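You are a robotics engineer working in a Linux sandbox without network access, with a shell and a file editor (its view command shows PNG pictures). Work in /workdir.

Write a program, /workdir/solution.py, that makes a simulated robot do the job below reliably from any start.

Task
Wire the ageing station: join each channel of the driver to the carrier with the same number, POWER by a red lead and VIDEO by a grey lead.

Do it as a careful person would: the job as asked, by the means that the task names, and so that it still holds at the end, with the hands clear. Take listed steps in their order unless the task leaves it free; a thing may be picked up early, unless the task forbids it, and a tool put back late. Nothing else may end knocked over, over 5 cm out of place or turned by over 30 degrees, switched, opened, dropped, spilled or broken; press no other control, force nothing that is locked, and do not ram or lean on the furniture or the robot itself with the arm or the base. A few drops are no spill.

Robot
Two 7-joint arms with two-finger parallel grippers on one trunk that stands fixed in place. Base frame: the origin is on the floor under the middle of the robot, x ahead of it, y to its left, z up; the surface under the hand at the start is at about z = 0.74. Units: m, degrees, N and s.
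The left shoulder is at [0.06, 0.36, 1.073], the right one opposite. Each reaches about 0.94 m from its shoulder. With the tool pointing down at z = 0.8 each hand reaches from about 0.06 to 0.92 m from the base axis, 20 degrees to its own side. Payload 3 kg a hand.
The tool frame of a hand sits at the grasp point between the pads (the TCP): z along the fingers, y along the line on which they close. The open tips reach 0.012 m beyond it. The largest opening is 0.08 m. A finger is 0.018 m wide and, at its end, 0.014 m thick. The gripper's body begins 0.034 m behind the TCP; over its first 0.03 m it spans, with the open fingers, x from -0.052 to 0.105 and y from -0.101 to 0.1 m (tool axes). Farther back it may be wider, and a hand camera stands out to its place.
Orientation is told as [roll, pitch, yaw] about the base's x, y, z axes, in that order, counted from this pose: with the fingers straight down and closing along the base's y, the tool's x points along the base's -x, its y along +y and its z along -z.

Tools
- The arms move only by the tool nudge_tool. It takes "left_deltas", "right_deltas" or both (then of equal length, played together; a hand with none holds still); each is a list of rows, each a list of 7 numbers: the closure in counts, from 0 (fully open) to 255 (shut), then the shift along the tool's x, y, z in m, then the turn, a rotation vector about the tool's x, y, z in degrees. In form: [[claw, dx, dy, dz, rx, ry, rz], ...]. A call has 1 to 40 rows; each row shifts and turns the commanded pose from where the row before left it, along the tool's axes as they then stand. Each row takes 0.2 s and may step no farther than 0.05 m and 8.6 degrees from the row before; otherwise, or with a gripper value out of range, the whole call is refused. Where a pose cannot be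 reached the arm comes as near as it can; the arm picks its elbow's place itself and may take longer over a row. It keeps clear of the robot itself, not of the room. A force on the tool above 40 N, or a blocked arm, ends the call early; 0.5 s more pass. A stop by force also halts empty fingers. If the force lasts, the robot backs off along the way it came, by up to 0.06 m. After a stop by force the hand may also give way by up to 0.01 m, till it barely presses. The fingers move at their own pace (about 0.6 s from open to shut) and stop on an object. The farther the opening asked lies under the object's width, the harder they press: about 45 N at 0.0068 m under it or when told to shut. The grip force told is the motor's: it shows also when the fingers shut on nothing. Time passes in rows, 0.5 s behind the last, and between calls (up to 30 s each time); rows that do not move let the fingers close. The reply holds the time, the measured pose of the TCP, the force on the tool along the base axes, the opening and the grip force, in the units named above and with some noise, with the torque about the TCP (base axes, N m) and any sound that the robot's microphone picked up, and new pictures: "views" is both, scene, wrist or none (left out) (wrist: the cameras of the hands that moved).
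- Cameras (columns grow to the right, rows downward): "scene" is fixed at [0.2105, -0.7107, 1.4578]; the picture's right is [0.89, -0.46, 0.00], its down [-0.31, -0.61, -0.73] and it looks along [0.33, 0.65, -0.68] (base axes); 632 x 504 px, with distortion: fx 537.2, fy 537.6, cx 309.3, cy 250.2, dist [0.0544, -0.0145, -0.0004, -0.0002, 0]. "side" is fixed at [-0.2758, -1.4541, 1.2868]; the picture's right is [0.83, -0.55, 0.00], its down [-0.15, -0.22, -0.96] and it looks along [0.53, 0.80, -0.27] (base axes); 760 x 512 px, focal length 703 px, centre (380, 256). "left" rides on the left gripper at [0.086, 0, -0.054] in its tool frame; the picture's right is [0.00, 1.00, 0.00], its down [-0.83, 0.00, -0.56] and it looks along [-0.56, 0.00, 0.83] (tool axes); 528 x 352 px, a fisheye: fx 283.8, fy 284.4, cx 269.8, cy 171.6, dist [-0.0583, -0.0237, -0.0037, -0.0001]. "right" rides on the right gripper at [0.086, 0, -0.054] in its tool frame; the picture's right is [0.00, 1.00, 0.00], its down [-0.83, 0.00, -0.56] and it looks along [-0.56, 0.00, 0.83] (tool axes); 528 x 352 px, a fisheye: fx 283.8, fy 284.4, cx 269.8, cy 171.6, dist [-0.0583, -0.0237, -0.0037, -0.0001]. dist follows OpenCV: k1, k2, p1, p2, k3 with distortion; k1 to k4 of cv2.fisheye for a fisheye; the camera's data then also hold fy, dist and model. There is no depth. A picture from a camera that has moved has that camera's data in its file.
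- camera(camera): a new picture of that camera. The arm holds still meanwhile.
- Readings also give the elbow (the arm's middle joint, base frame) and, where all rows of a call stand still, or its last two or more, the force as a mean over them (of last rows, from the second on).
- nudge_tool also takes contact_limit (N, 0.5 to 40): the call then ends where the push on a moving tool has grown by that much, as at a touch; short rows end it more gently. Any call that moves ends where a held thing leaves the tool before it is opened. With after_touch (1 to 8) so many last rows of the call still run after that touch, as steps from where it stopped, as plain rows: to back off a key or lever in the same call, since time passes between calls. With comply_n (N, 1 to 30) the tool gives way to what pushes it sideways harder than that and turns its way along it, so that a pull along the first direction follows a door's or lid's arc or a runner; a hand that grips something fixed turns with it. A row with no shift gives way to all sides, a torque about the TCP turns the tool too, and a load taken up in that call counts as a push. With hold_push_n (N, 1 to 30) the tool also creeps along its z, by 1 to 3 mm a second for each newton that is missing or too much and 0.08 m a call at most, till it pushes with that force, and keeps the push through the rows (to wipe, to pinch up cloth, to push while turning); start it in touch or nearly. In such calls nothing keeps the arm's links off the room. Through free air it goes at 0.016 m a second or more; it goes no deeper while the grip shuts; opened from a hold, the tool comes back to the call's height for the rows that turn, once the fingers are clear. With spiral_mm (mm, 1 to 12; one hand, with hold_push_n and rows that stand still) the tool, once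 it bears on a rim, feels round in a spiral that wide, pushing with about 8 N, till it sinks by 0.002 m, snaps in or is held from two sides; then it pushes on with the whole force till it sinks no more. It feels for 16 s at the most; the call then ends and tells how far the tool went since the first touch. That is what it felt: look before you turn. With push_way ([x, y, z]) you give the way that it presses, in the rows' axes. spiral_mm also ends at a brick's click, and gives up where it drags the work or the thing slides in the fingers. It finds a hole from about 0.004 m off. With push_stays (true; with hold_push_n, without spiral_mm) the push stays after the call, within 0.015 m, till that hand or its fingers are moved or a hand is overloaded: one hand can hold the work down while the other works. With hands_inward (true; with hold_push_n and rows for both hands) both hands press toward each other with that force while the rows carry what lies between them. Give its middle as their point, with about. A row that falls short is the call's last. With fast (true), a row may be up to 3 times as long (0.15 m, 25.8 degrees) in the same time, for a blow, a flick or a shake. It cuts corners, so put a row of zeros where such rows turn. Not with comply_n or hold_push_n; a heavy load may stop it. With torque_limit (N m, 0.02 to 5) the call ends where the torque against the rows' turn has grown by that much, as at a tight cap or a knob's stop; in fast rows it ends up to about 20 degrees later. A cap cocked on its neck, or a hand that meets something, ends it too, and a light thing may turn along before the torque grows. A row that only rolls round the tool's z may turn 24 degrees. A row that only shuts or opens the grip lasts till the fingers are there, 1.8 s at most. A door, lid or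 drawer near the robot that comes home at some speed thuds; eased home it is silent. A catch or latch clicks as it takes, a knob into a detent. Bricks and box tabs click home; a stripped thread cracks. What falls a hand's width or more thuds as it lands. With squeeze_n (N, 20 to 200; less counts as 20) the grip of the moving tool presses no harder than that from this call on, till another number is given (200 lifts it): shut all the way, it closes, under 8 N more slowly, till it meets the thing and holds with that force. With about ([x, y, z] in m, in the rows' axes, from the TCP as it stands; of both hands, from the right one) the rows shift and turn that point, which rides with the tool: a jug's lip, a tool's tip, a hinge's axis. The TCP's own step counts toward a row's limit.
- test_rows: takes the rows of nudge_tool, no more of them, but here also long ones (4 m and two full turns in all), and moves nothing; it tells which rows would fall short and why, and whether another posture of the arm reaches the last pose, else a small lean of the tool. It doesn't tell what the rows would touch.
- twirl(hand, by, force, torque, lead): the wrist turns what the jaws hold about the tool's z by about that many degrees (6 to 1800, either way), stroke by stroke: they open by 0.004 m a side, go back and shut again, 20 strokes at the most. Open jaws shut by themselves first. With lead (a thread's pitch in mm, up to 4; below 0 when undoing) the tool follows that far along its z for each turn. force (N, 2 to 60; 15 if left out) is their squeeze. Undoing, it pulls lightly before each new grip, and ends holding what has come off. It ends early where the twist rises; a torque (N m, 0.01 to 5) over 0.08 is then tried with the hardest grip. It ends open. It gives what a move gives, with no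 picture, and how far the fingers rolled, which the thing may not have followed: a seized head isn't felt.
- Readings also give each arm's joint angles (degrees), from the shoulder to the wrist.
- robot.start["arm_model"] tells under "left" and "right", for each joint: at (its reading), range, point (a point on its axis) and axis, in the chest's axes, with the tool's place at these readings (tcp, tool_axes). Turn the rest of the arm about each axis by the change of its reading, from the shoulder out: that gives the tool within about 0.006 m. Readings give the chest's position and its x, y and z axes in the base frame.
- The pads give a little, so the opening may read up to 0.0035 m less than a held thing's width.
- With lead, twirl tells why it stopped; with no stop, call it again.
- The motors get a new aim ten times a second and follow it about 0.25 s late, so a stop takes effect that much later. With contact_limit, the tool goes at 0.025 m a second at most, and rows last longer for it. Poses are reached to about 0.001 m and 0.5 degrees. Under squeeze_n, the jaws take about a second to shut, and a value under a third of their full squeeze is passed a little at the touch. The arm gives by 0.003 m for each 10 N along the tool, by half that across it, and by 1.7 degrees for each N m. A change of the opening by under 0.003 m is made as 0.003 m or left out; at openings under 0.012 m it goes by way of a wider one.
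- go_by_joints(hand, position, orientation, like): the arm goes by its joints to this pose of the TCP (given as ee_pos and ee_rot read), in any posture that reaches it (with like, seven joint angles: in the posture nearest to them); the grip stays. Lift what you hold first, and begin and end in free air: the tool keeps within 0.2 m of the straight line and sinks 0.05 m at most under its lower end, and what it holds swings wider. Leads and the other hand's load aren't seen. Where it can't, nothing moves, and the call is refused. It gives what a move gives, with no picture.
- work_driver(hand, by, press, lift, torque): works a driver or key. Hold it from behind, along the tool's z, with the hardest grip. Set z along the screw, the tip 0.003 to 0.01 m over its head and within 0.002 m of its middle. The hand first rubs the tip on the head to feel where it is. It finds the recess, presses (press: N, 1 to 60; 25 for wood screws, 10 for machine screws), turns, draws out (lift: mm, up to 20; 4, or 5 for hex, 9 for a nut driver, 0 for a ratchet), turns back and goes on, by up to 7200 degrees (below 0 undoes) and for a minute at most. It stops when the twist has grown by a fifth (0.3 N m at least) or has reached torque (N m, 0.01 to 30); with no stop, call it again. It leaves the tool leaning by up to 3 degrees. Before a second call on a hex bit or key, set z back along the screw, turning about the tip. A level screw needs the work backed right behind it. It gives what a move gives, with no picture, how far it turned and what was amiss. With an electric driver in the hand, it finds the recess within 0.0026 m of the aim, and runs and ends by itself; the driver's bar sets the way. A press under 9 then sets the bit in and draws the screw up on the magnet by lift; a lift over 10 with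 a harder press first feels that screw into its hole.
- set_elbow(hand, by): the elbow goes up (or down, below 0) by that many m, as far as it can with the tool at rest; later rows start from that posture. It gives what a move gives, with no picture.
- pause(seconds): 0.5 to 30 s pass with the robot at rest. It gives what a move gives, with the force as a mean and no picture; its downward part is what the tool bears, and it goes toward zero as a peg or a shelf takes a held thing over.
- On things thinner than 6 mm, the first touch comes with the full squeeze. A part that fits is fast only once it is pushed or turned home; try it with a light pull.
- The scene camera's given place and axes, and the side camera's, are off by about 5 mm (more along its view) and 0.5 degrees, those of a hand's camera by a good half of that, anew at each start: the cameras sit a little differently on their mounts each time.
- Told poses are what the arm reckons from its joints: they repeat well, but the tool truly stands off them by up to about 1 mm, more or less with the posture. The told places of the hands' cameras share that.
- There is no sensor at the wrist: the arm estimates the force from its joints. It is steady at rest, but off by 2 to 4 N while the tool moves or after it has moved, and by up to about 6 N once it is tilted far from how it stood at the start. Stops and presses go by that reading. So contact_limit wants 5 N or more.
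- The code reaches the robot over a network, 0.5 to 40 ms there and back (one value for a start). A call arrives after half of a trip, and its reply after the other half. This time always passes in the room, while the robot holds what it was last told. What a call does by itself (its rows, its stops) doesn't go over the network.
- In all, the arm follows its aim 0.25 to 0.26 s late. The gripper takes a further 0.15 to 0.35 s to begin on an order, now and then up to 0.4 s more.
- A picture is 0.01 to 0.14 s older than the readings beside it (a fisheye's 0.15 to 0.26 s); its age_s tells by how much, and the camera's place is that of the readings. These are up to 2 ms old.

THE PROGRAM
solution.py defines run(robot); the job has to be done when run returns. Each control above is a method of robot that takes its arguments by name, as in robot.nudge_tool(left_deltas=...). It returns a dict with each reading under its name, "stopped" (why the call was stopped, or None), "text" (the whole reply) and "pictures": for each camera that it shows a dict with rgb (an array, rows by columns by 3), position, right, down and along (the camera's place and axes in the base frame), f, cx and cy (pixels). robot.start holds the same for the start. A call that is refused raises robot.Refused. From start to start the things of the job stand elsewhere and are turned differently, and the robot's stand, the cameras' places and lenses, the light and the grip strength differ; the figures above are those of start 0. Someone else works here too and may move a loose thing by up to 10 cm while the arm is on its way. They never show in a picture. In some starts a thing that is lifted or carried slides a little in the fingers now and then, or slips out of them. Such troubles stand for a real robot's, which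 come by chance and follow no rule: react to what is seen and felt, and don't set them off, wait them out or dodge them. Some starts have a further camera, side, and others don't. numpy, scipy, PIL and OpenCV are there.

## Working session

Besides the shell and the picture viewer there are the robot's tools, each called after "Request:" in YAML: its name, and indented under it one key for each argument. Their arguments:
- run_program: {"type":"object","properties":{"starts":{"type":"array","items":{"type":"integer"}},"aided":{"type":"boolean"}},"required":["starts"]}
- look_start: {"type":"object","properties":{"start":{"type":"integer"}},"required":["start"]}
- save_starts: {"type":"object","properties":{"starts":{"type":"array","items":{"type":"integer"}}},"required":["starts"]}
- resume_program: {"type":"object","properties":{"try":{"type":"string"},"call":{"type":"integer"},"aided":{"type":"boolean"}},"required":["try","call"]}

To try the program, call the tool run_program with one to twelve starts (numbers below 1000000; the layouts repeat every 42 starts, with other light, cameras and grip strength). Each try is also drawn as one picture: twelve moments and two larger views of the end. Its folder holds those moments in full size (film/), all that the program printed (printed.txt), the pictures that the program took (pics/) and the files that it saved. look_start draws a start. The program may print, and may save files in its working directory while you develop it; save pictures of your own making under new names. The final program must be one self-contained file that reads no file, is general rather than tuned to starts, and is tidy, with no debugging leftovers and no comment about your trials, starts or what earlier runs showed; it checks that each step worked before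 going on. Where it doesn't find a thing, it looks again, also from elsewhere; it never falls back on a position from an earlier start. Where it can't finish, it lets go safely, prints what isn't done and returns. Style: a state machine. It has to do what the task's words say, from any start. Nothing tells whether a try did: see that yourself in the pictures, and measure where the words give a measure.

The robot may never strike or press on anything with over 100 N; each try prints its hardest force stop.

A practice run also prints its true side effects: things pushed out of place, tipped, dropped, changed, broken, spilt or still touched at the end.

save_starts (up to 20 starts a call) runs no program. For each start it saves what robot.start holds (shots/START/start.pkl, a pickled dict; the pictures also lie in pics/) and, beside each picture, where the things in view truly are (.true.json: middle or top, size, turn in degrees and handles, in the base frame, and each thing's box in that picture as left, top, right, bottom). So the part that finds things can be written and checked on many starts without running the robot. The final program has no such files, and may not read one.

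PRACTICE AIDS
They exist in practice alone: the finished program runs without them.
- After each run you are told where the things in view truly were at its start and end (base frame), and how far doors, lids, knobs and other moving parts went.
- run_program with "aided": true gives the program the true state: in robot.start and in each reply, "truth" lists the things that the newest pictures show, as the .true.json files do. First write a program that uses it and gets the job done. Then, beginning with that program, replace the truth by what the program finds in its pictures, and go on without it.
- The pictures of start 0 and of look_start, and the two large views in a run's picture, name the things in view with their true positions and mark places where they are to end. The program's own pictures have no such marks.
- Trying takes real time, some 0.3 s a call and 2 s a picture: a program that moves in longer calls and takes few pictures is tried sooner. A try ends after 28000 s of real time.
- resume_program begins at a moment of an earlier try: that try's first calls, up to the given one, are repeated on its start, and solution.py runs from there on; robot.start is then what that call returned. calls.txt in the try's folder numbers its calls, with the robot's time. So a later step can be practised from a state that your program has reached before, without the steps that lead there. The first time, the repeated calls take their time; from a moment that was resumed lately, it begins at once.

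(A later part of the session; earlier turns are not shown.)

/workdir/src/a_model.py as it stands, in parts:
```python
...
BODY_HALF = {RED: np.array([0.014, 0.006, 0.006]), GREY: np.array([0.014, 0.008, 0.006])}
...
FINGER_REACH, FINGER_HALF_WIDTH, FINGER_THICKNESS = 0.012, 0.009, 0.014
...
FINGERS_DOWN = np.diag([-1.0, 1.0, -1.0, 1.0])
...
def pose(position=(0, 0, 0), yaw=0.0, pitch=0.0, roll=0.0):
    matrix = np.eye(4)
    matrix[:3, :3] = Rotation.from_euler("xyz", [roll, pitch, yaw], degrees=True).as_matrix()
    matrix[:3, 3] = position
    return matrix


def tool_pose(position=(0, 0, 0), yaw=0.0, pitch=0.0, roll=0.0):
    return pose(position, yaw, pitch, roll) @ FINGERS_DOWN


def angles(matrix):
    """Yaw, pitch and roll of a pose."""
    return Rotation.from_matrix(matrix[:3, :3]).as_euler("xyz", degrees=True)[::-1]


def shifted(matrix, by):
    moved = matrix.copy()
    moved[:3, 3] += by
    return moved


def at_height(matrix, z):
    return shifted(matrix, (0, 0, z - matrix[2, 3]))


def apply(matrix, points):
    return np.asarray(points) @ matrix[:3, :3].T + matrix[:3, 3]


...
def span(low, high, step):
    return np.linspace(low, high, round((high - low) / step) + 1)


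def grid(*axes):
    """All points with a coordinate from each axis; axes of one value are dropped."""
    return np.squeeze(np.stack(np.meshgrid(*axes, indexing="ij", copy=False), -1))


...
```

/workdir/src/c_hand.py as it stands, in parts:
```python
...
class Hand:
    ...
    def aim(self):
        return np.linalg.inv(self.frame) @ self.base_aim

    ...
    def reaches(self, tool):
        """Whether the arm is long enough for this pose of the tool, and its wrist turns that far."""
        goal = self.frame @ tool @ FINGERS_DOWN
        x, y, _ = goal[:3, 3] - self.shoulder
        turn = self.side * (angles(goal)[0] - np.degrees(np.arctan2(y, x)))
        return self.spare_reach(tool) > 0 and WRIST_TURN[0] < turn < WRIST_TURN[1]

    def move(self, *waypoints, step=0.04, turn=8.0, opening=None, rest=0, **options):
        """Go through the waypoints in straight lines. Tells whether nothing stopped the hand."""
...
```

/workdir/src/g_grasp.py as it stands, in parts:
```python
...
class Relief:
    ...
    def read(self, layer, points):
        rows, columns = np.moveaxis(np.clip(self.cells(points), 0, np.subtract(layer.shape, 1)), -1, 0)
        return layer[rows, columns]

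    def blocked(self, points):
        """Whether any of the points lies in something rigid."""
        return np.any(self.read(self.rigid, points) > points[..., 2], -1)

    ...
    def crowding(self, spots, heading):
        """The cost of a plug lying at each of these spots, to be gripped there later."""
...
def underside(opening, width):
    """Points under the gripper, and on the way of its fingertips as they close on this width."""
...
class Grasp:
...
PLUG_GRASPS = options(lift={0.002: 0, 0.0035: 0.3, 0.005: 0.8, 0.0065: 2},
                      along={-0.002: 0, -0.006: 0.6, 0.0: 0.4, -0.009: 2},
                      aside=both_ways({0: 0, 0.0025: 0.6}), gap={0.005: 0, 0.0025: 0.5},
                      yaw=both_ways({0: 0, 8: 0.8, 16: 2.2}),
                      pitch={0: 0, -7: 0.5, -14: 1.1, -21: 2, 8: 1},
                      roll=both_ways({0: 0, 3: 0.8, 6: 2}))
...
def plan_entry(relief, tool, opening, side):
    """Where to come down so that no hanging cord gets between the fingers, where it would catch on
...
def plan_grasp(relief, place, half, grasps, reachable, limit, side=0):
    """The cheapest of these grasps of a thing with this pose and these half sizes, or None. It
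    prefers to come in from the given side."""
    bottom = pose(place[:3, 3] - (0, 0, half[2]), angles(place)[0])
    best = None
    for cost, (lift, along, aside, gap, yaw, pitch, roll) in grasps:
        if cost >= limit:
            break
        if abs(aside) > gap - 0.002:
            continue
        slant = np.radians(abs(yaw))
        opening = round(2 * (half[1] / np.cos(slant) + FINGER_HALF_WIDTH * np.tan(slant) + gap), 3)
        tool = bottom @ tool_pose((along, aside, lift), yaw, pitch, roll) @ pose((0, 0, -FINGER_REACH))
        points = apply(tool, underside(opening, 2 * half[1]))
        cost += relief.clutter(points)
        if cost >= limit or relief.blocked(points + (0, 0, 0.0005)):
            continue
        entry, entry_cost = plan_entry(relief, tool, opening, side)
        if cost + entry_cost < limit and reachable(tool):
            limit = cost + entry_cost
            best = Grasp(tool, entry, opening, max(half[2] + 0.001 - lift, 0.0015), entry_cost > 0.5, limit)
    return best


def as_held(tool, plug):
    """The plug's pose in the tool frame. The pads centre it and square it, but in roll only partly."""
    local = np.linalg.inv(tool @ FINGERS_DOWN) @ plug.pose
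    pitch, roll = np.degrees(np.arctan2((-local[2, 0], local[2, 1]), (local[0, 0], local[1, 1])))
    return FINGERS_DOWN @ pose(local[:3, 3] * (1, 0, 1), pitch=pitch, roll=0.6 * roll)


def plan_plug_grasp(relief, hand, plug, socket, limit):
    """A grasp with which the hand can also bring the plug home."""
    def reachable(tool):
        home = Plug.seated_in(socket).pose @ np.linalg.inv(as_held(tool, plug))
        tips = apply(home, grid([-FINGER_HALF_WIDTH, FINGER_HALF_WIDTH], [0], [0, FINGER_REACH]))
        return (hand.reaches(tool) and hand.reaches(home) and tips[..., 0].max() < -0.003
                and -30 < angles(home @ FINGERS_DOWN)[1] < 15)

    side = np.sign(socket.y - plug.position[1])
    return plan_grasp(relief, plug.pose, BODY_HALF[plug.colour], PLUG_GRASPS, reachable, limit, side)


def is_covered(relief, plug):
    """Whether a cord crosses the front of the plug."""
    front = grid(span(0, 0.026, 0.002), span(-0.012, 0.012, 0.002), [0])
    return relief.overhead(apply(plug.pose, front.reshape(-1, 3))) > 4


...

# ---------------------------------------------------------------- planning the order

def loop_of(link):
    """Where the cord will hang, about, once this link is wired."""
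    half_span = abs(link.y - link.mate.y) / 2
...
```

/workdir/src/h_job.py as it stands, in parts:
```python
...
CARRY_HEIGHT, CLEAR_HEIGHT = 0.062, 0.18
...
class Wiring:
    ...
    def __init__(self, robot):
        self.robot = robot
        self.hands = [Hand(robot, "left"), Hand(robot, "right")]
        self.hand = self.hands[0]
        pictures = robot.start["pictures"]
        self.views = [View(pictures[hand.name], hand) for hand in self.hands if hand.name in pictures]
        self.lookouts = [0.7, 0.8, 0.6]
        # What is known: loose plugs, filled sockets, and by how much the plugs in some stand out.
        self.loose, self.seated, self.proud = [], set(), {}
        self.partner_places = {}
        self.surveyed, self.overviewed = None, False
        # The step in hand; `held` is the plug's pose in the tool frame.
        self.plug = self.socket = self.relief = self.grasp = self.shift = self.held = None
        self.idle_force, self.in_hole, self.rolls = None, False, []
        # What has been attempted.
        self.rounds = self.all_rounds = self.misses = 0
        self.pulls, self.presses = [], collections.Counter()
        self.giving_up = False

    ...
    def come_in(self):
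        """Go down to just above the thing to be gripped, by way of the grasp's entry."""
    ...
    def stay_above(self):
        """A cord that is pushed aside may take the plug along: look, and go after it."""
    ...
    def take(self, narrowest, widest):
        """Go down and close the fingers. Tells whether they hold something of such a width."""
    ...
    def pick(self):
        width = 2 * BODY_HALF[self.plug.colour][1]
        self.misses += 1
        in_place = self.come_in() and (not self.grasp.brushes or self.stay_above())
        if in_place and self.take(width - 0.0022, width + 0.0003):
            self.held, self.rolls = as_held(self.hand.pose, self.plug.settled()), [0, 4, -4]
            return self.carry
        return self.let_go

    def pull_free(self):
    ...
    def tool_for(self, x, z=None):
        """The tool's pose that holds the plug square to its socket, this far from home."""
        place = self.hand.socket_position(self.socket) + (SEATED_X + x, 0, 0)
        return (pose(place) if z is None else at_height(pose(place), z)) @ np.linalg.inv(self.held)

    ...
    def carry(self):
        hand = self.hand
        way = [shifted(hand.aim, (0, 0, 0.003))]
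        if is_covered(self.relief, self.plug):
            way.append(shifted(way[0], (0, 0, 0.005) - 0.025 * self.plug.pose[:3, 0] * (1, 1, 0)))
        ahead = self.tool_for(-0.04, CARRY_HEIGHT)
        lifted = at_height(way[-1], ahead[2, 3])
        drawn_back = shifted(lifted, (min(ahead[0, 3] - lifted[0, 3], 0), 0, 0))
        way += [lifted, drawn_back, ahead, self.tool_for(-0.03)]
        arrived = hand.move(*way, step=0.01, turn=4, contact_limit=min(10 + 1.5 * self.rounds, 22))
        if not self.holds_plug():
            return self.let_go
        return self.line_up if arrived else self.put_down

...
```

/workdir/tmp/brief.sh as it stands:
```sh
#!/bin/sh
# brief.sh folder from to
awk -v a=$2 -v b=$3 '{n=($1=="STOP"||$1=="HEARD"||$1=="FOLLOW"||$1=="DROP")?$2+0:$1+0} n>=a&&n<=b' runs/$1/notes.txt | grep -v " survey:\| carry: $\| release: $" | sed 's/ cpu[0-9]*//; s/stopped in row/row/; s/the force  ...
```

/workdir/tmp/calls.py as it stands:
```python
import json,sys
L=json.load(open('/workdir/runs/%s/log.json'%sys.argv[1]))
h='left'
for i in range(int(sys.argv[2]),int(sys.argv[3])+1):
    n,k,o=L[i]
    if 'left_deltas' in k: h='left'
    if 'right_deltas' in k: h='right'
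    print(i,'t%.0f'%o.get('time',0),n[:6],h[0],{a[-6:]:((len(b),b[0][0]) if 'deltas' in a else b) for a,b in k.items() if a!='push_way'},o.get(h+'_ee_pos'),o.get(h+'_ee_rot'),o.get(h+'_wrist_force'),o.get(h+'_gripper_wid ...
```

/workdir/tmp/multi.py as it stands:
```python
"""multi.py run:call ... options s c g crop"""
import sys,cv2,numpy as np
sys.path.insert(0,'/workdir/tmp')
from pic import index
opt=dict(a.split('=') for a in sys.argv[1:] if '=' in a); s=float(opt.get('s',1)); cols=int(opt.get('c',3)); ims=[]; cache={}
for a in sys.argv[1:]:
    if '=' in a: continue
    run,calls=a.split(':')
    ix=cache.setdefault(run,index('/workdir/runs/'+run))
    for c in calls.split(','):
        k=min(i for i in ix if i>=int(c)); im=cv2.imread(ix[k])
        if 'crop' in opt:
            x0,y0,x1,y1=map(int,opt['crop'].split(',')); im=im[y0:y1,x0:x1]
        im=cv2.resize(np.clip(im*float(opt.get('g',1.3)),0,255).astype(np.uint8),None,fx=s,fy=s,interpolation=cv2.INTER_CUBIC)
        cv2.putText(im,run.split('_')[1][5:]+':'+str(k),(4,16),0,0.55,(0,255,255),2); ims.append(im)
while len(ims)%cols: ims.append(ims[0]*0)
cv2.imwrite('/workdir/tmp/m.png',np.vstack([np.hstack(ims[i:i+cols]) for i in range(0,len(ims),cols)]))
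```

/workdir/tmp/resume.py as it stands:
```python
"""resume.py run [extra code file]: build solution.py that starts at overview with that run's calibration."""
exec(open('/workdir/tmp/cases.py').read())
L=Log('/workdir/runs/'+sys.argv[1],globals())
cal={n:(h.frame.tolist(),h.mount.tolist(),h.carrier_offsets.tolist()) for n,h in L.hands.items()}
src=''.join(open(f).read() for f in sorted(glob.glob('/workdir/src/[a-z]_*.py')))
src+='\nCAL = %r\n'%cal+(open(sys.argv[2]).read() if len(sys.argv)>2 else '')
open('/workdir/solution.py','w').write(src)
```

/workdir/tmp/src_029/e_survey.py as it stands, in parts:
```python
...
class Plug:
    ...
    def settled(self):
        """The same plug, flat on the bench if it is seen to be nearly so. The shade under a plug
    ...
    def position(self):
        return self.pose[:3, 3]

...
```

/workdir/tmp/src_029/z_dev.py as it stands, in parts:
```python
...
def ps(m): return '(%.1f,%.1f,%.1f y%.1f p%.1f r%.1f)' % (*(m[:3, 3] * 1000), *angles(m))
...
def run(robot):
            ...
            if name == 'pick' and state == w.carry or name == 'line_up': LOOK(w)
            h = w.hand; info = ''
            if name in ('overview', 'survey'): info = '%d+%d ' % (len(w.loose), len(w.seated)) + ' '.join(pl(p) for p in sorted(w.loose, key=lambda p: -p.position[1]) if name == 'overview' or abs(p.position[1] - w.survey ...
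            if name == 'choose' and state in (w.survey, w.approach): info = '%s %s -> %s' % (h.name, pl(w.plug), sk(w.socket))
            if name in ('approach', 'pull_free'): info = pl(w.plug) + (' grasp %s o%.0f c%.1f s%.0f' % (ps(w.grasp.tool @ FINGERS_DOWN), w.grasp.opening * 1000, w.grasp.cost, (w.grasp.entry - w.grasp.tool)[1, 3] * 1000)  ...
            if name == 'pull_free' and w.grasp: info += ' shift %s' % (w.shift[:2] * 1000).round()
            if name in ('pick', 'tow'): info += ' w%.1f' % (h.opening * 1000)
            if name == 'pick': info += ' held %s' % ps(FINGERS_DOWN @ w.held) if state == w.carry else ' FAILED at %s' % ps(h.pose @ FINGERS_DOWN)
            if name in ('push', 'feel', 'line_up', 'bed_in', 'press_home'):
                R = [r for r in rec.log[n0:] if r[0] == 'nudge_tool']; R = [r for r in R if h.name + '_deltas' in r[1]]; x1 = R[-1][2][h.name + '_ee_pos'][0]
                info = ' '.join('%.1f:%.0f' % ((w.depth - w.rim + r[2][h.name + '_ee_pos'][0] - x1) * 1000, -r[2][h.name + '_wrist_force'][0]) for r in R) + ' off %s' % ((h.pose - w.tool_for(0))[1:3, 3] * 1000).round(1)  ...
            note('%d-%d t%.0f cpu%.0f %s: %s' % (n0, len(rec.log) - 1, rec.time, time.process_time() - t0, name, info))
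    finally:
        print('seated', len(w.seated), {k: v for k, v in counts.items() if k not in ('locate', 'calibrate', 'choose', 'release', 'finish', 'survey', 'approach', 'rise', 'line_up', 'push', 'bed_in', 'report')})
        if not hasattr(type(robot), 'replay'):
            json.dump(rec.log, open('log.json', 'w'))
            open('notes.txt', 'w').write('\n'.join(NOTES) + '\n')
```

View /workdir/tmp/m.png

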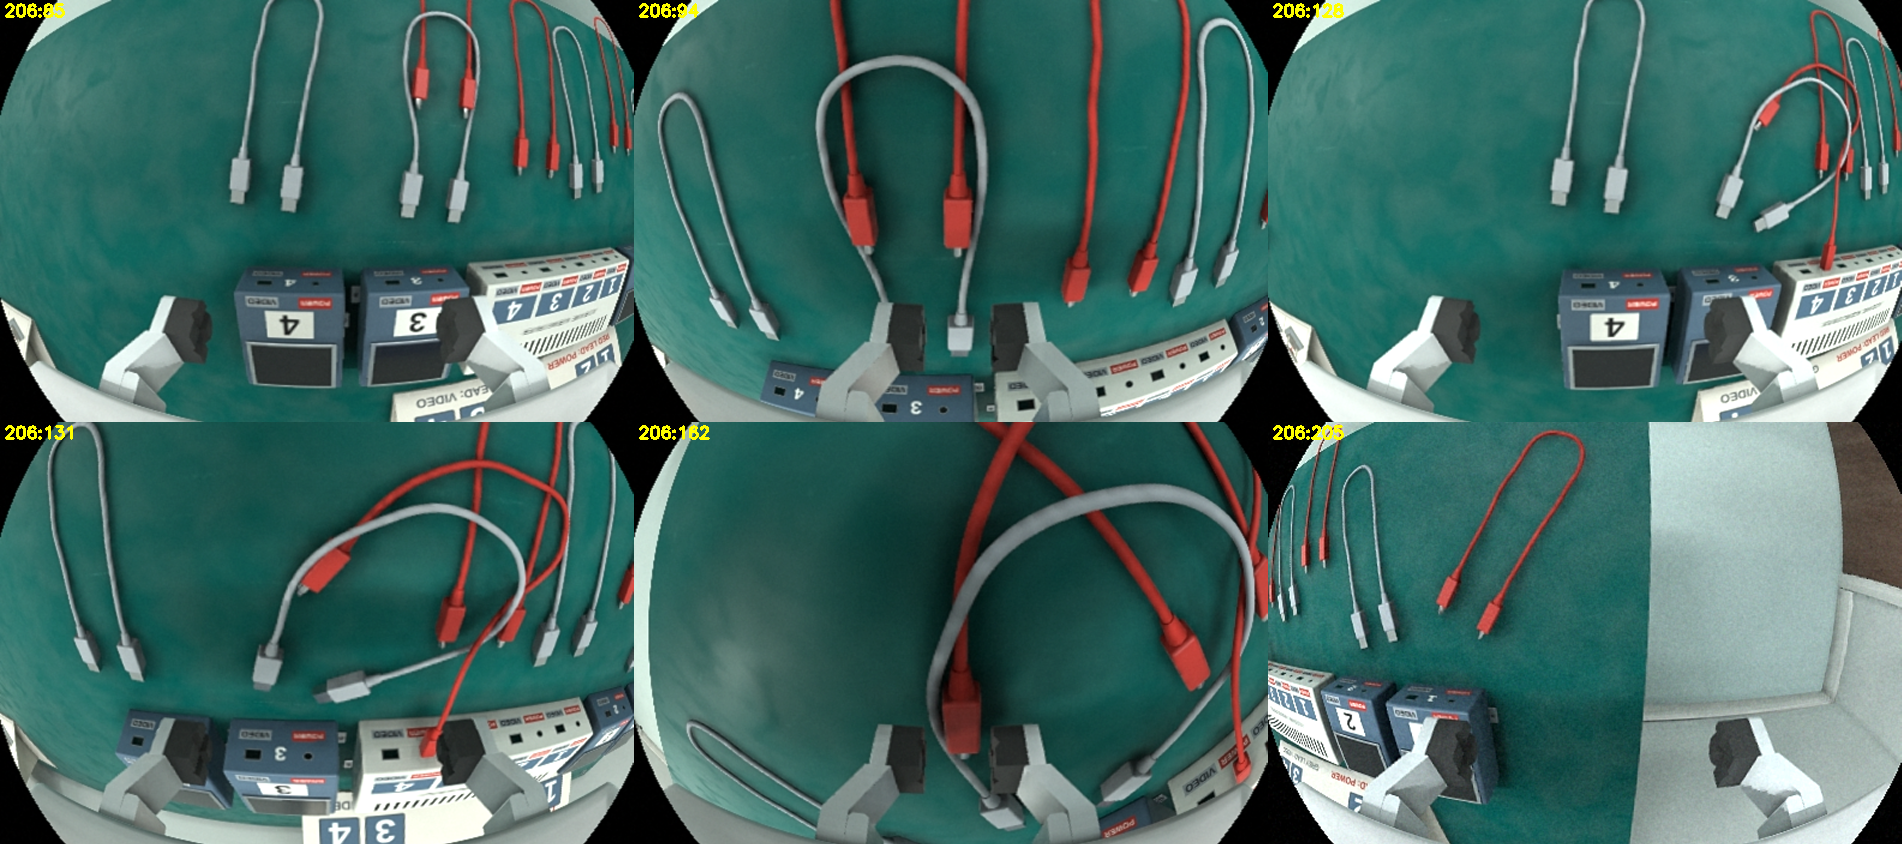

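```bash
cd /workdir; mkdir -p tmp/src_032; cp src/* tmp/src_032/; cat > tmp/sub.py <<'E'
def sub(f,a,b):
    p='/workdir/src/'+f+'.py'; s=open(p).read(); assert s.count(a)==1,(f,a,s.count(a)); open(p,'w').write(s.replace(a,b))
E
python3 - <<'E'
exec(open('tmp/sub.py').read())
sub('g_grasp','''        if cost >= limit or relief.blocked(points + (0, 0, 0.0005)):
            continue
        entry, entry_cost = plan_entry(relief, tool, opening, side)
        if cost + entry_cost < limit and reachable(tool):
''','''        if cost >= limit or relief.blocked(points + (0, 0, 0.0005)) or not reachable(tool):
            continue
        entry, entry_cost = plan_entry(relief, tool, opening, side)
        if cost + entry_cost < limit:
''')
sub('g_grasp','''    """A grasp with which the hand can also bring the plug home."""
''','''    """A grasp with which the hand can also bring the plug home. A plug that faces away from the boxes
    may be gripped with the hand the other way round instead, to be turned."""
''')
sub('g_grasp','''    side = np.sign(socket.y - plug.position[1])
    return plan_grasp(relief, plug.pose, BODY_HALF[plug.colour], PLUG_GRASPS, reachable, limit, side)
''','''    side, half = np.sign(socket.y - plug.position[1]), BODY_HALF[plug.colour]
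    grasp = plan_grasp(relief, plug.pose, half, PLUG_GRASPS, reachable, limit, side)
    if grasp or abs(plug.heading) < 100:
        return grasp
    return plan_grasp(relief, plug.pose @ pose(yaw=180), half, PLUG_GRASPS, hand.reaches, limit)
''')
sub('g_grasp','''

# ---------------------------------------------------------------- planning the order
''','''

def plan_turn(relief, hand, plug):
    """The tool's pose that lays the held plug on a free spot nearby, facing the boxes as far as the
    wrist allows."""
    x, y, z = hand.aim[:3, 3]
    yaw, pitch, _ = angles(hand.aim @ FINGERS_DOWN)
    spots = grid(span(-0.18, -0.075, 0.015), y + span(-0.06, 0.06, 0.015), [z + 0.002]).reshape(-1, 3)
    for turn in -plug.heading * np.array([0.9, 0.7, 0.5, 0.3]):
        costs = relief.crowding(spots, plug.heading + turn) + 40 * np.linalg.norm(spots - (x, y, z), axis=1)
        for spot in spots[costs.argsort()]:
            goal = tool_pose(spot, yaw + turn, pitch)
            if hand.reaches(goal) and not relief.blocked(apply(goal, underside(0.024, 0.012))):
                return goal
    return hand.aim


# ---------------------------------------------------------------- planning the order
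''')
sub('h_job','''        width = 2 * BODY_HALF[self.plug.colour][1]
        self.misses += 1
        in_place = self.come_in() and (not self.grasp.brushes or self.stay_above())
        if in_place and self.take(width - 0.0022, width + 0.0003):
            self.held, self.rolls = as_held(self.hand.pose, self.plug.settled()), [0, 4, -4]
            return self.carry
        return self.let_go
''','''        _, width, height = 2 * BODY_HALF[self.plug.colour]
        self.misses += 1
        in_place = self.come_in() and (not self.grasp.brushes or self.stay_above())
        if not (in_place and self.take(height - 0.0022, width + 0.0003)):
            return self.let_go
        if self.hand.opening < width - 0.0022 or self.hand.pose[:3, 0] @ self.plug.pose[:3, 0] > 0:
            return self.turn_round
        self.held, self.rolls = as_held(self.hand.pose, self.plug.settled()), [0, 4, -4]
        return self.carry

    def way_up(self):
        """The waypoints that lift the gripped plug, first drawing it out from under a cord."""
        way = [shifted(self.hand.aim, (0, 0, 0.003))]
        if is_covered(self.relief, self.plug):
            way.append(shifted(way[0], (0, 0, 0.005) - 0.025 * self.plug.pose[:3, 0] * (1, 1, 0)))
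        return way + [shifted(way[-1], (0, 0, CARRY_HEIGHT - self.plug.position[2] - (way[-1] - self.hand.aim)[2, 3]))]

    def turn_round(self):
        """Lay a plug that is on its side, or that faces away from the boxes, down again facing them."""
        hand = self.hand
        way, goal = self.way_up(), plan_turn(self.relief, hand, self.plug)
        hand.move(*way, at_height(goal, way[-1][2, 3]), step=0.01, turn=4, contact_limit=14)
        hand.move(at_height(hand.aim, goal[2, 3]), step=0.005, contact_limit=8)
        self.misses = 0
        return self.let_go
''')
sub('h_job','''    def way_up(self):
        """The waypoints that lift the gripped plug, first drawing it out from under a cord."""''','''    def way_up(self, height):
        """The waypoints that lift the gripped plug, first drawing it out from under a cord."""''')
sub('h_job','''        return way + [shifted(way[-1], (0, 0, CARRY_HEIGHT - self.plug.position[2] - (way[-1] - self.hand.aim)[2, 3]))]
''','''        return [*way, at_height(way[-1], height)]
''')
sub('h_job','''        way, goal = self.way_up(), plan_turn(self.relief, hand, self.plug)
        hand.move(*way, at_height(goal, way[-1][2, 3]), step=0.01, turn=4, contact_limit=14)
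''','''        goal, height = plan_turn(self.relief, hand, self.plug), CARRY_HEIGHT + FINGER_REACH
        hand.move(*self.way_up(height), at_height(goal, height), step=0.01, turn=4, contact_limit=14)
''')
sub('h_job','''        hand = self.hand
        way = [shifted(hand.aim, (0, 0, 0.003))]
        if is_covered(self.relief, self.plug):
            way.append(shifted(way[0], (0, 0, 0.005) - 0.025 * self.plug.pose[:3, 0] * (1, 1, 0)))
        ahead = self.tool_for(-0.04, CARRY_HEIGHT)
        lifted = at_height(way[-1], ahead[2, 3])
        drawn_back = shifted(lifted, (min(ahead[0, 3] - lifted[0, 3], 0), 0, 0))
        way += [lifted, drawn_back, ahead, self.tool_for(-0.03)]
        arrived = hand.move(*way, step=0.01, turn=4, contact_limit=min(10 + 1.5 * self.rounds, 22))
''','''        ahead = self.tool_for(-0.04, CARRY_HEIGHT)
        way = self.way_up(ahead[2, 3])
        drawn_back = shifted(way[-1], (min(ahead[0, 3] - way[-1][0, 3], 0), 0, 0))
        way += [drawn_back, ahead, self.tool_for(-0.03)]
        arrived = self.hand.move(*way, step=0.01, turn=4, contact_limit=min(10 + 1.5 * self.rounds, 22))
''')
sub('z_dev','''            if name in ('push', 'feel', ''','''            if name == 'turn_round': info += ' at %s w%.1f' % (ps(h.pose @ FINGERS_DOWN), h.opening * 1000)
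            if name in ('push', 'feel', ''')
E
cat > tmp/x_206.py <<'E'

def HOOK(w, name, n):
    if not HOOK.done:
        HOOK.done = True
        w.hands[0].first_posture = [7.12, -4.61, 4.9, 135.08, 0.5, 49.46, 11.68]
        w.hands[1].first_posture = [16.42, -10.51, 5.34, 133.41, 1.18, 57.08, 21.12]
        w.hand = w.hands[1]
    if name == 'choose' and (len(w.seated) > 13 or w.all_rounds > 16): return w.report
HOOK.done = False
E
grep -n "rise" runs/032_start206/notes.txt | sed -n 15,24p; python3 tmp/resume.py 032_start206 tmp/x_206.py
```

```text
164:622-622 t1039 cpu0 rise: 
173:645-645 t1085 cpu0 rise: 
184:681-681 t1140 cpu0 rise: 
193:705-705 t1184 cpu0 rise: 
201:726-726 t1226 cpu0 rise: 
209:749-749 t1273 cpu0 rise: 
218:772-772 t1312 cpu0 rise: 
225:790-790 t1371 cpu0 rise: 
232:807-807 t1438 cpu0 rise: 
241:830-830 t1523 cpu0 rise: 
```

Request:
resume_program:
  try: "032_start206"
  call: 705

```text
start 206: the program ran to its end; ended at 1336 s after 92 calls; force stops 0; side effects: none; picture: runs/033_start206/film.png
truly, at the start (base frame, m): red lead middle [0.572, 0.373, 0.743]; red plug middle [0.673, 0.34, 0.746], turned -121.0 degrees; red plug middle [0.649, 0.301, 0.746], turned -121.0 degrees; red lead middle [0.486, 0.093, 0.743]; red plug middle [0.588, 0.12, 0.746], turned -88.0 degrees; red plug middle [0.59, 0.074, 0.746], turned -88.0 degrees; red lead middle [0.525, -0.076, 0.743]; red plug middle [0.629, -0.054, 0.746], turned -91.0 degrees; red plug middle [0.628, -0.101, 0.746], turned -91.0 degrees; red lead middle [0.473, -0.176, 0.743]; red plug middle [0.578, -0.164, 0.746], turned -96.0 degrees; red plug middle [0.573, -0.21, 0.746], turned -96.0 degrees; grey lead middle [0.573, 0.184, 0.743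]; grey plug middle [0.672, 0.226, 0.746], turned -79.0 degrees; grey plug middle [0.681, 0.181, 0.746], turned -79.0 degrees; grey lead middle [0.542, -0.007, 0.743]
truly, at the end (base frame, m): red lead middle [0.644, 0.189, 0.762]; red plug middle [0.729, 0.303, 0.776], turned -89.0 degrees; red plug middle [0.729, 0.085, 0.776], turned -91.0 degrees; red lead middle [0.634, 0.111, 0.761]; red plug middle [0.729, 0.194, 0.776], turned -90.0 degrees; red plug middle [0.729, 0.025, 0.776], turned -92.0 degrees; red lead middle [0.634, -0.105, 0.764]; red plug middle [0.728, -0.035, 0.776], turned -91.0 degrees; red plug middle [0.728, -0.19, 0.776], turned -91.0 degrees; red lead middle [0.64, -0.199, 0.76]; red plug middle [0.728, -0.096, 0.776], turned -88.0 degrees; red plug middle [0.728, -0.299, 0.776], turned -92.0 degrees; grey lead middle [0.643, 0.164, 0.76]; grey plug middle [0.731, 0.26, 0.776], turned -90.0 degrees; grey plug middle [0.73, 0.055, 0.776], turned -91.0 degrees; grey lead middle [0.633, 0.073, 0.761]
Not done: there is no plug in driver channel 4 VIDEO.
Not done: there is no plug in carrier 4 VIDEO.
14 of 16 plugs are home.
seated 14 {'overview': 1, 'pick': 2, 'turn_round': 1, 'let_go': 1, 'spread': 1, 'carry': 1}
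```

```bash
cd /workdir; sh tmp/brief.sh 033_start206 0 1076 190 | grep -v "let_go\|spread\|rise"
```

```text
1-31 t1215 overview: 3+13 g(-90,-220,11.7 y-136 p-2 r-15 m0.46) g(-149,-272,7.7 y-16 p-1 r-1 m0.62) g(-89,-346,8.2 y-9 p-2 r-8 m0.62)
32-32 t1228 choose: right g(-90,-220,11.7 y-136 p-2 r-15 m0.46) -> C3g
42-44 t1247 approach: g(-89,-220,9.4 y-135 p1 r-50 m0.69) grasp (-91.0,-221.8,14.0 y44.9 p0.0 r0.0) o26 c0.0 s0
45-49 t1257 pick:  w11.5 FAILED at (-90.6,-222.0,13.6 y44.9 p0.3 r-0.2)
50-52 t1270 turn_round:  at (-75.0,-221.9,17.0 y166.0 p-0.2 r0.2) w11.5
66-68 t1302 approach: g(-73,-226,9.2 y-34 p8 r-8 m0.69) grasp (-75.1,-225.5,15.5 y-34.0 p0.0 r0.0) o26 c0.0 s0
69-73 t1311 pick:  w15.0 held (2.4,0.0,-7.7 y0.0 p10.4 r0.1)
75-77 t1319 line_up: -10.6:3 -5.1:2 -3.8:2 off [0.2 0.1]
78-87 t1326 push: -1.3:2 -0.1:2 1.6:5 2.7:8 3.8:11 6.2:10 6.8:16 7.5:18 8.1:23 12.0:16 off [ 0.4 -0.7] SNAP
88-88 t1327 bed_in: 12.6:22 off [ 0.3 -0.9]
93-92 t1336 report: 
```

```bash
cd /workdir; python3 tmp/multi.py 033_start206:44,59,68 c=3 s=1.2; python3 tmp/calls.py 033_start206 49 56
```

```text
49 t1257 nudge_ r {'deltas': (2, 255)} [0.6518, -0.2419, 0.7534] [-0.2, 0.3, 44.8] [-1.2, -0.8, -0.7] 0.0115  
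50 t1266 nudge_ r {'deltas': (40, 255), '_limit': 14} [0.6679, -0.241, 0.8138] [0.2, -0.2, 162.1] [-2.2, -1.0, 0.9] 0.0115  
51 t1267 nudge_ r {'deltas': (1, 255), '_limit': 14} [0.6673, -0.242, 0.8136] [0.2, -0.2, 165.9] [-1.7, 0.8, 0.6] 0.0115  
52 t1270 nudge_ r {'deltas': (12, 255), '_limit': 8} [0.6674, -0.2419, 0.7568] [0.2, -0.2, 165.9] [-1.6, -0.3, 0.9] 0.0115  
53 t1271 nudge_ r {'deltas': (2, 196)} [0.6674, -0.2418, 0.7563] [0.2, -0.2, 165.9] [-1.1, -0.7, 1.1] 0.0164  
54 t1273 nudge_ r {'deltas': (3, 196), '_limit': 10} [0.6677, -0.2422, 0.7685] [0.2, -0.1, 165.9] [-1.8, 0.2, 1.3] 0.0189  
55 t1274 nudge_ r {'deltas': (2, 96)} [0.6677, -0.2422, 0.7684] [0.1, -0.1, 165.9] [-2.0, 0.3, 1.1] 0.0497  
56 t1281 nudge_ r {'deltas': (16, 96), '_limit': 11} [0.6679, -0.2416, 0.9202] [0.1, -0.1, 165.9] [-1.5, -1.3, 0.2] 0.0497  
```

View /workdir/tmp/m.png

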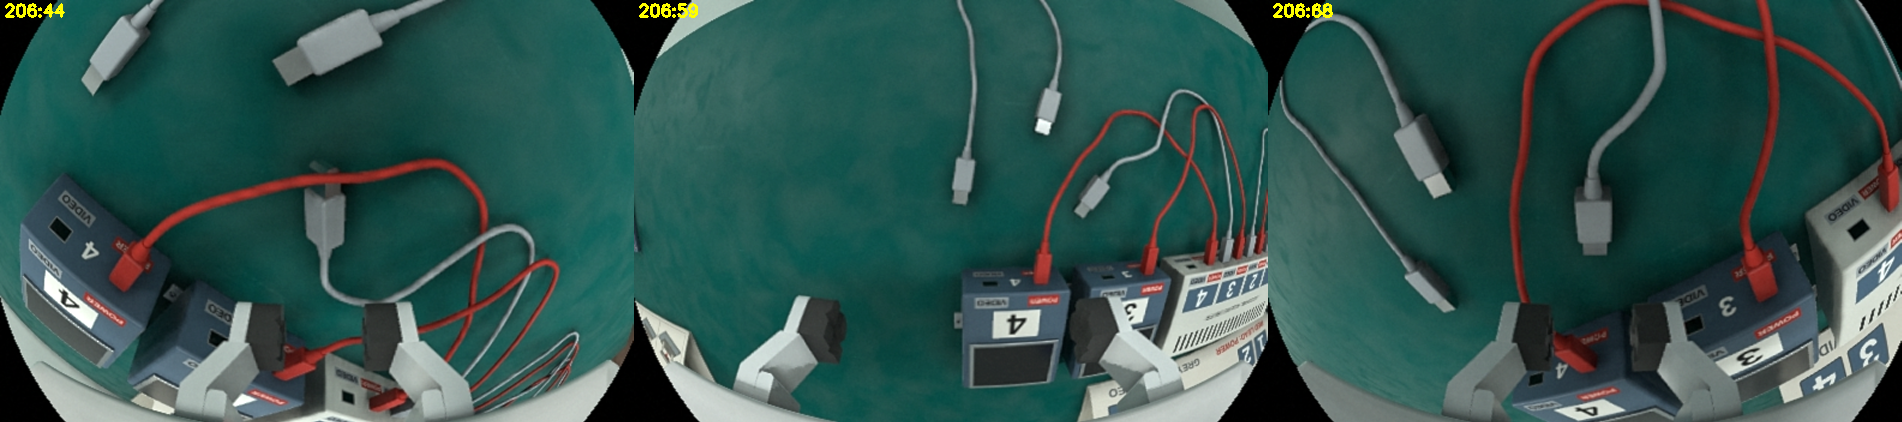

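```bash
cd /workdir; cat tmp/layouts.py; cat tmp/dev.py; cat tmp/logviews.py; ls -la tmp/layouts.pkl; grep -l "layouts.pkl" tmp/*.py
```

```text
exec(open('/workdir/tmp/cases.py').read())
out={}
for f in sorted(glob.glob('/workdir/runs/*/notes.txt')):
    for l in open(f):
        if ' overview: 16+0' in l: out[int(f.split('start')[1].split('/')[0])%42]=parse_plugs(l); break
V=pickle.load(open('/workdir/tmp/views.pkl','rb')); print(sorted(out),sorted(V))
for s in V:
    if s not in out:
        ps=find_plugs(load_views(s),-0.5,0.5); print(s,len(ps))
        if len(ps)==16: out[s]=ps
res={}
for s,ps in out.items():
    leads=[pair for c in COLOURS for pair in pair_up([p for p in ps if p.colour==c],lambda a,b:np.linalg.norm(a.position-b.position)*100)[1]]
    res[s]=[[(p.colour,p.pose) for p in l] for l in leads]
pickle.dump(res,open('/workdir/tmp/layouts.pkl','wb')); print(sorted(res))
import sys,glob,pickle,time,json; sys.path.insert(0,'/workdir/tmp')
exec(''.join(open(f).read() for f in sorted(glob.glob('/workdir/src/[a-y]_*.py'))))
np.set_printoptions(precision=4,suppress=True,linewidth=200)
def load_views(start):
    out=[]
    for d in pickle.load(open('/workdir/tmp/views.pkl','rb'))[start]:
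        v=View.__new__(View); v.__dict__.update(d); v.rgb=v.rgb.astype(np.float32); v.__dict__.pop('warmth',None); out.append(v)
    return out
def draw_plug(im,view,plug,s=1,col=(255,255,0)):
    for c,h in plug.parts[::3]:
        P=view.project(apply(plug.pose,corners(np.subtract(c,h),np.add(c,h))))
        P=((P+0.5)*s-0.5)
        if P.min()<-100: continue
        for i in range(8):
            for b in (1,2,4):
                if not i&b: cv2.line(im,tuple((P[i]*16).astype(int)),tuple((P[i|b]*16).astype(int)),col,1,cv2.LINE_AA,4)
def save(im,f='/workdir/tmp/m.png'): cv2.imwrite(f,np.clip(im,0,255).astype(np.uint8)[...,::-1])
def crops(vs,pt,ps=(),r=55,s=4,n=8):
    out=[]
    for v in vs:
        c=v.project(np.array(pt,float))
        if not v.shows(np.array(pt,float)): continue
        a=cv2.resize(v.rgb*1.5,None,fx=s,fy=s,interpolation=cv2.INTER_CUBIC).clip(0,255).astype(np.uint8)
        for p in ps: draw_plug(a,v,p,s)
        a=np.pad(a,((r*s,r*s),(r*s,r*s),(0,0))); x,y=(c*s).astype(int)
        out.append((np.linalg.norm(v.position-pt),a[y:y+2*r*s,x:x+2*r*s]))
    return np.hstack([o[1] for o in sorted(out,key=lambda o:o[0])[:n]])
def topview(vs,y0=-0.5,y1=0.5,x0=-0.4,x1=0.1,cell=0.0006,z=0.003):
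    P=grid(np.arange(x1,x0,-cell),np.arange(y1,y0,-cell),[z]); T=0;W=1e-9
    for v in vs:
        ok=~(v.covered_by(gripper_boxes(v.opening),v.tool))
        s=v.sample(np.float32(np.dstack([v.rgb*ok[...,None],ok])),P); d=P-v.position
        w=(abs(d[...,2])/np.linalg.norm(d,axis=-1))[...,None]**30
        T=T+s[...,:3]*w; W=W+s[...,3:]*w
    im=np.clip(T/W*1.4,0,255).astype(np.uint8)
    return im,lambda p:np.stack([(y1-np.asarray(p)[...,1])/cell,(x1-np.asarray(p)[...,0])/cell],-1).round().astype(np.int32)
"""Rebuild calibrated views from a logged try without replaying its decisions."""
import sys,json,numpy as np
sys.path.insert(0,'/workdir/tmp')
from PIL import Image
from pic import index
class Log:
    def __init__(self,folder,G):
        self.G=G; self.folder=folder; self.log=json.load(open(folder+'/log.json')); self.ix=index(folder)
        self.notes=open(folder+'/notes.txt').read().split('\n')
        st=self.log[0][2]
        import os
        if os.path.exists(folder+'/cal.json'):
            class R: start=st
            self.hands={n:G['Hand'](R,n) for n in ('left','right')}
            for n,c in json.load(open(folder+'/cal.json')).items(): h=self.hands[n]; h.frame,h.mount,h.carrier_offsets=map(np.array,c)
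            return
        for cam,p in st['pictures'].items(): p['rgb']=np.array(Image.open(f'{folder}/pics/000_{cam}.png').convert('RGB'))
        class R: start=st
        self.hands={n:G['Hand'](R,n) for n in ('left','right')}
        rig,_=G['locate_rig']([G['View'](st['pictures'][n],h) for n,h in self.hands.items()])
        end=int([l for l in self.notes if ' calibrate:' in l][-1].split()[0].split('-')[1])
        for n,h in self.hands.items():
            h.frame=h.frame@rig
            G['calibrate'](h,[self.view(i) for i in self.ix if 0<i<=end and self.log[i][1].get('camera')==n])
    def view(self,i):
        i=min(k for k in self.ix if k>=i)
        (n,p),=self.log[i][2]['pictures'].items(); h=self.hands[n]
        j=i
        while n+'_ee_pos' not in self.log[j][2]: j-=1
        h.note(self.log[j][2]); p=dict(p,rgb=np.array(Image.open(self.ix[i]).convert('RGB')))
        v=self.G['View'](p,h); v.call=i; v.hand=h; return v
    def views(self,a,b): return [self.view(i) for i in sorted(self.ix) if a<=i<=b]
-rw-r--r-- 1 agent agent 32075 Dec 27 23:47 tmp/layouts.pkl
tmp/layouts.py
tmp/t10.py
```

```bash
cd /workdir; ls; wc -l src/*.py; awk 'length>108' src/[a-y]_*.py
```

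```text
build.sh
pics
runs
shots
solution.py
src
start0
tmp
  143 src/a_model.py
  106 src/b_view.py
  148 src/c_hand.py
  102 src/d_rig.py
  249 src/e_survey.py
   63 src/f_cord.py
  395 src/g_grasp.py
  513 src/h_job.py
   67 src/z_dev.py
 1786 total
```

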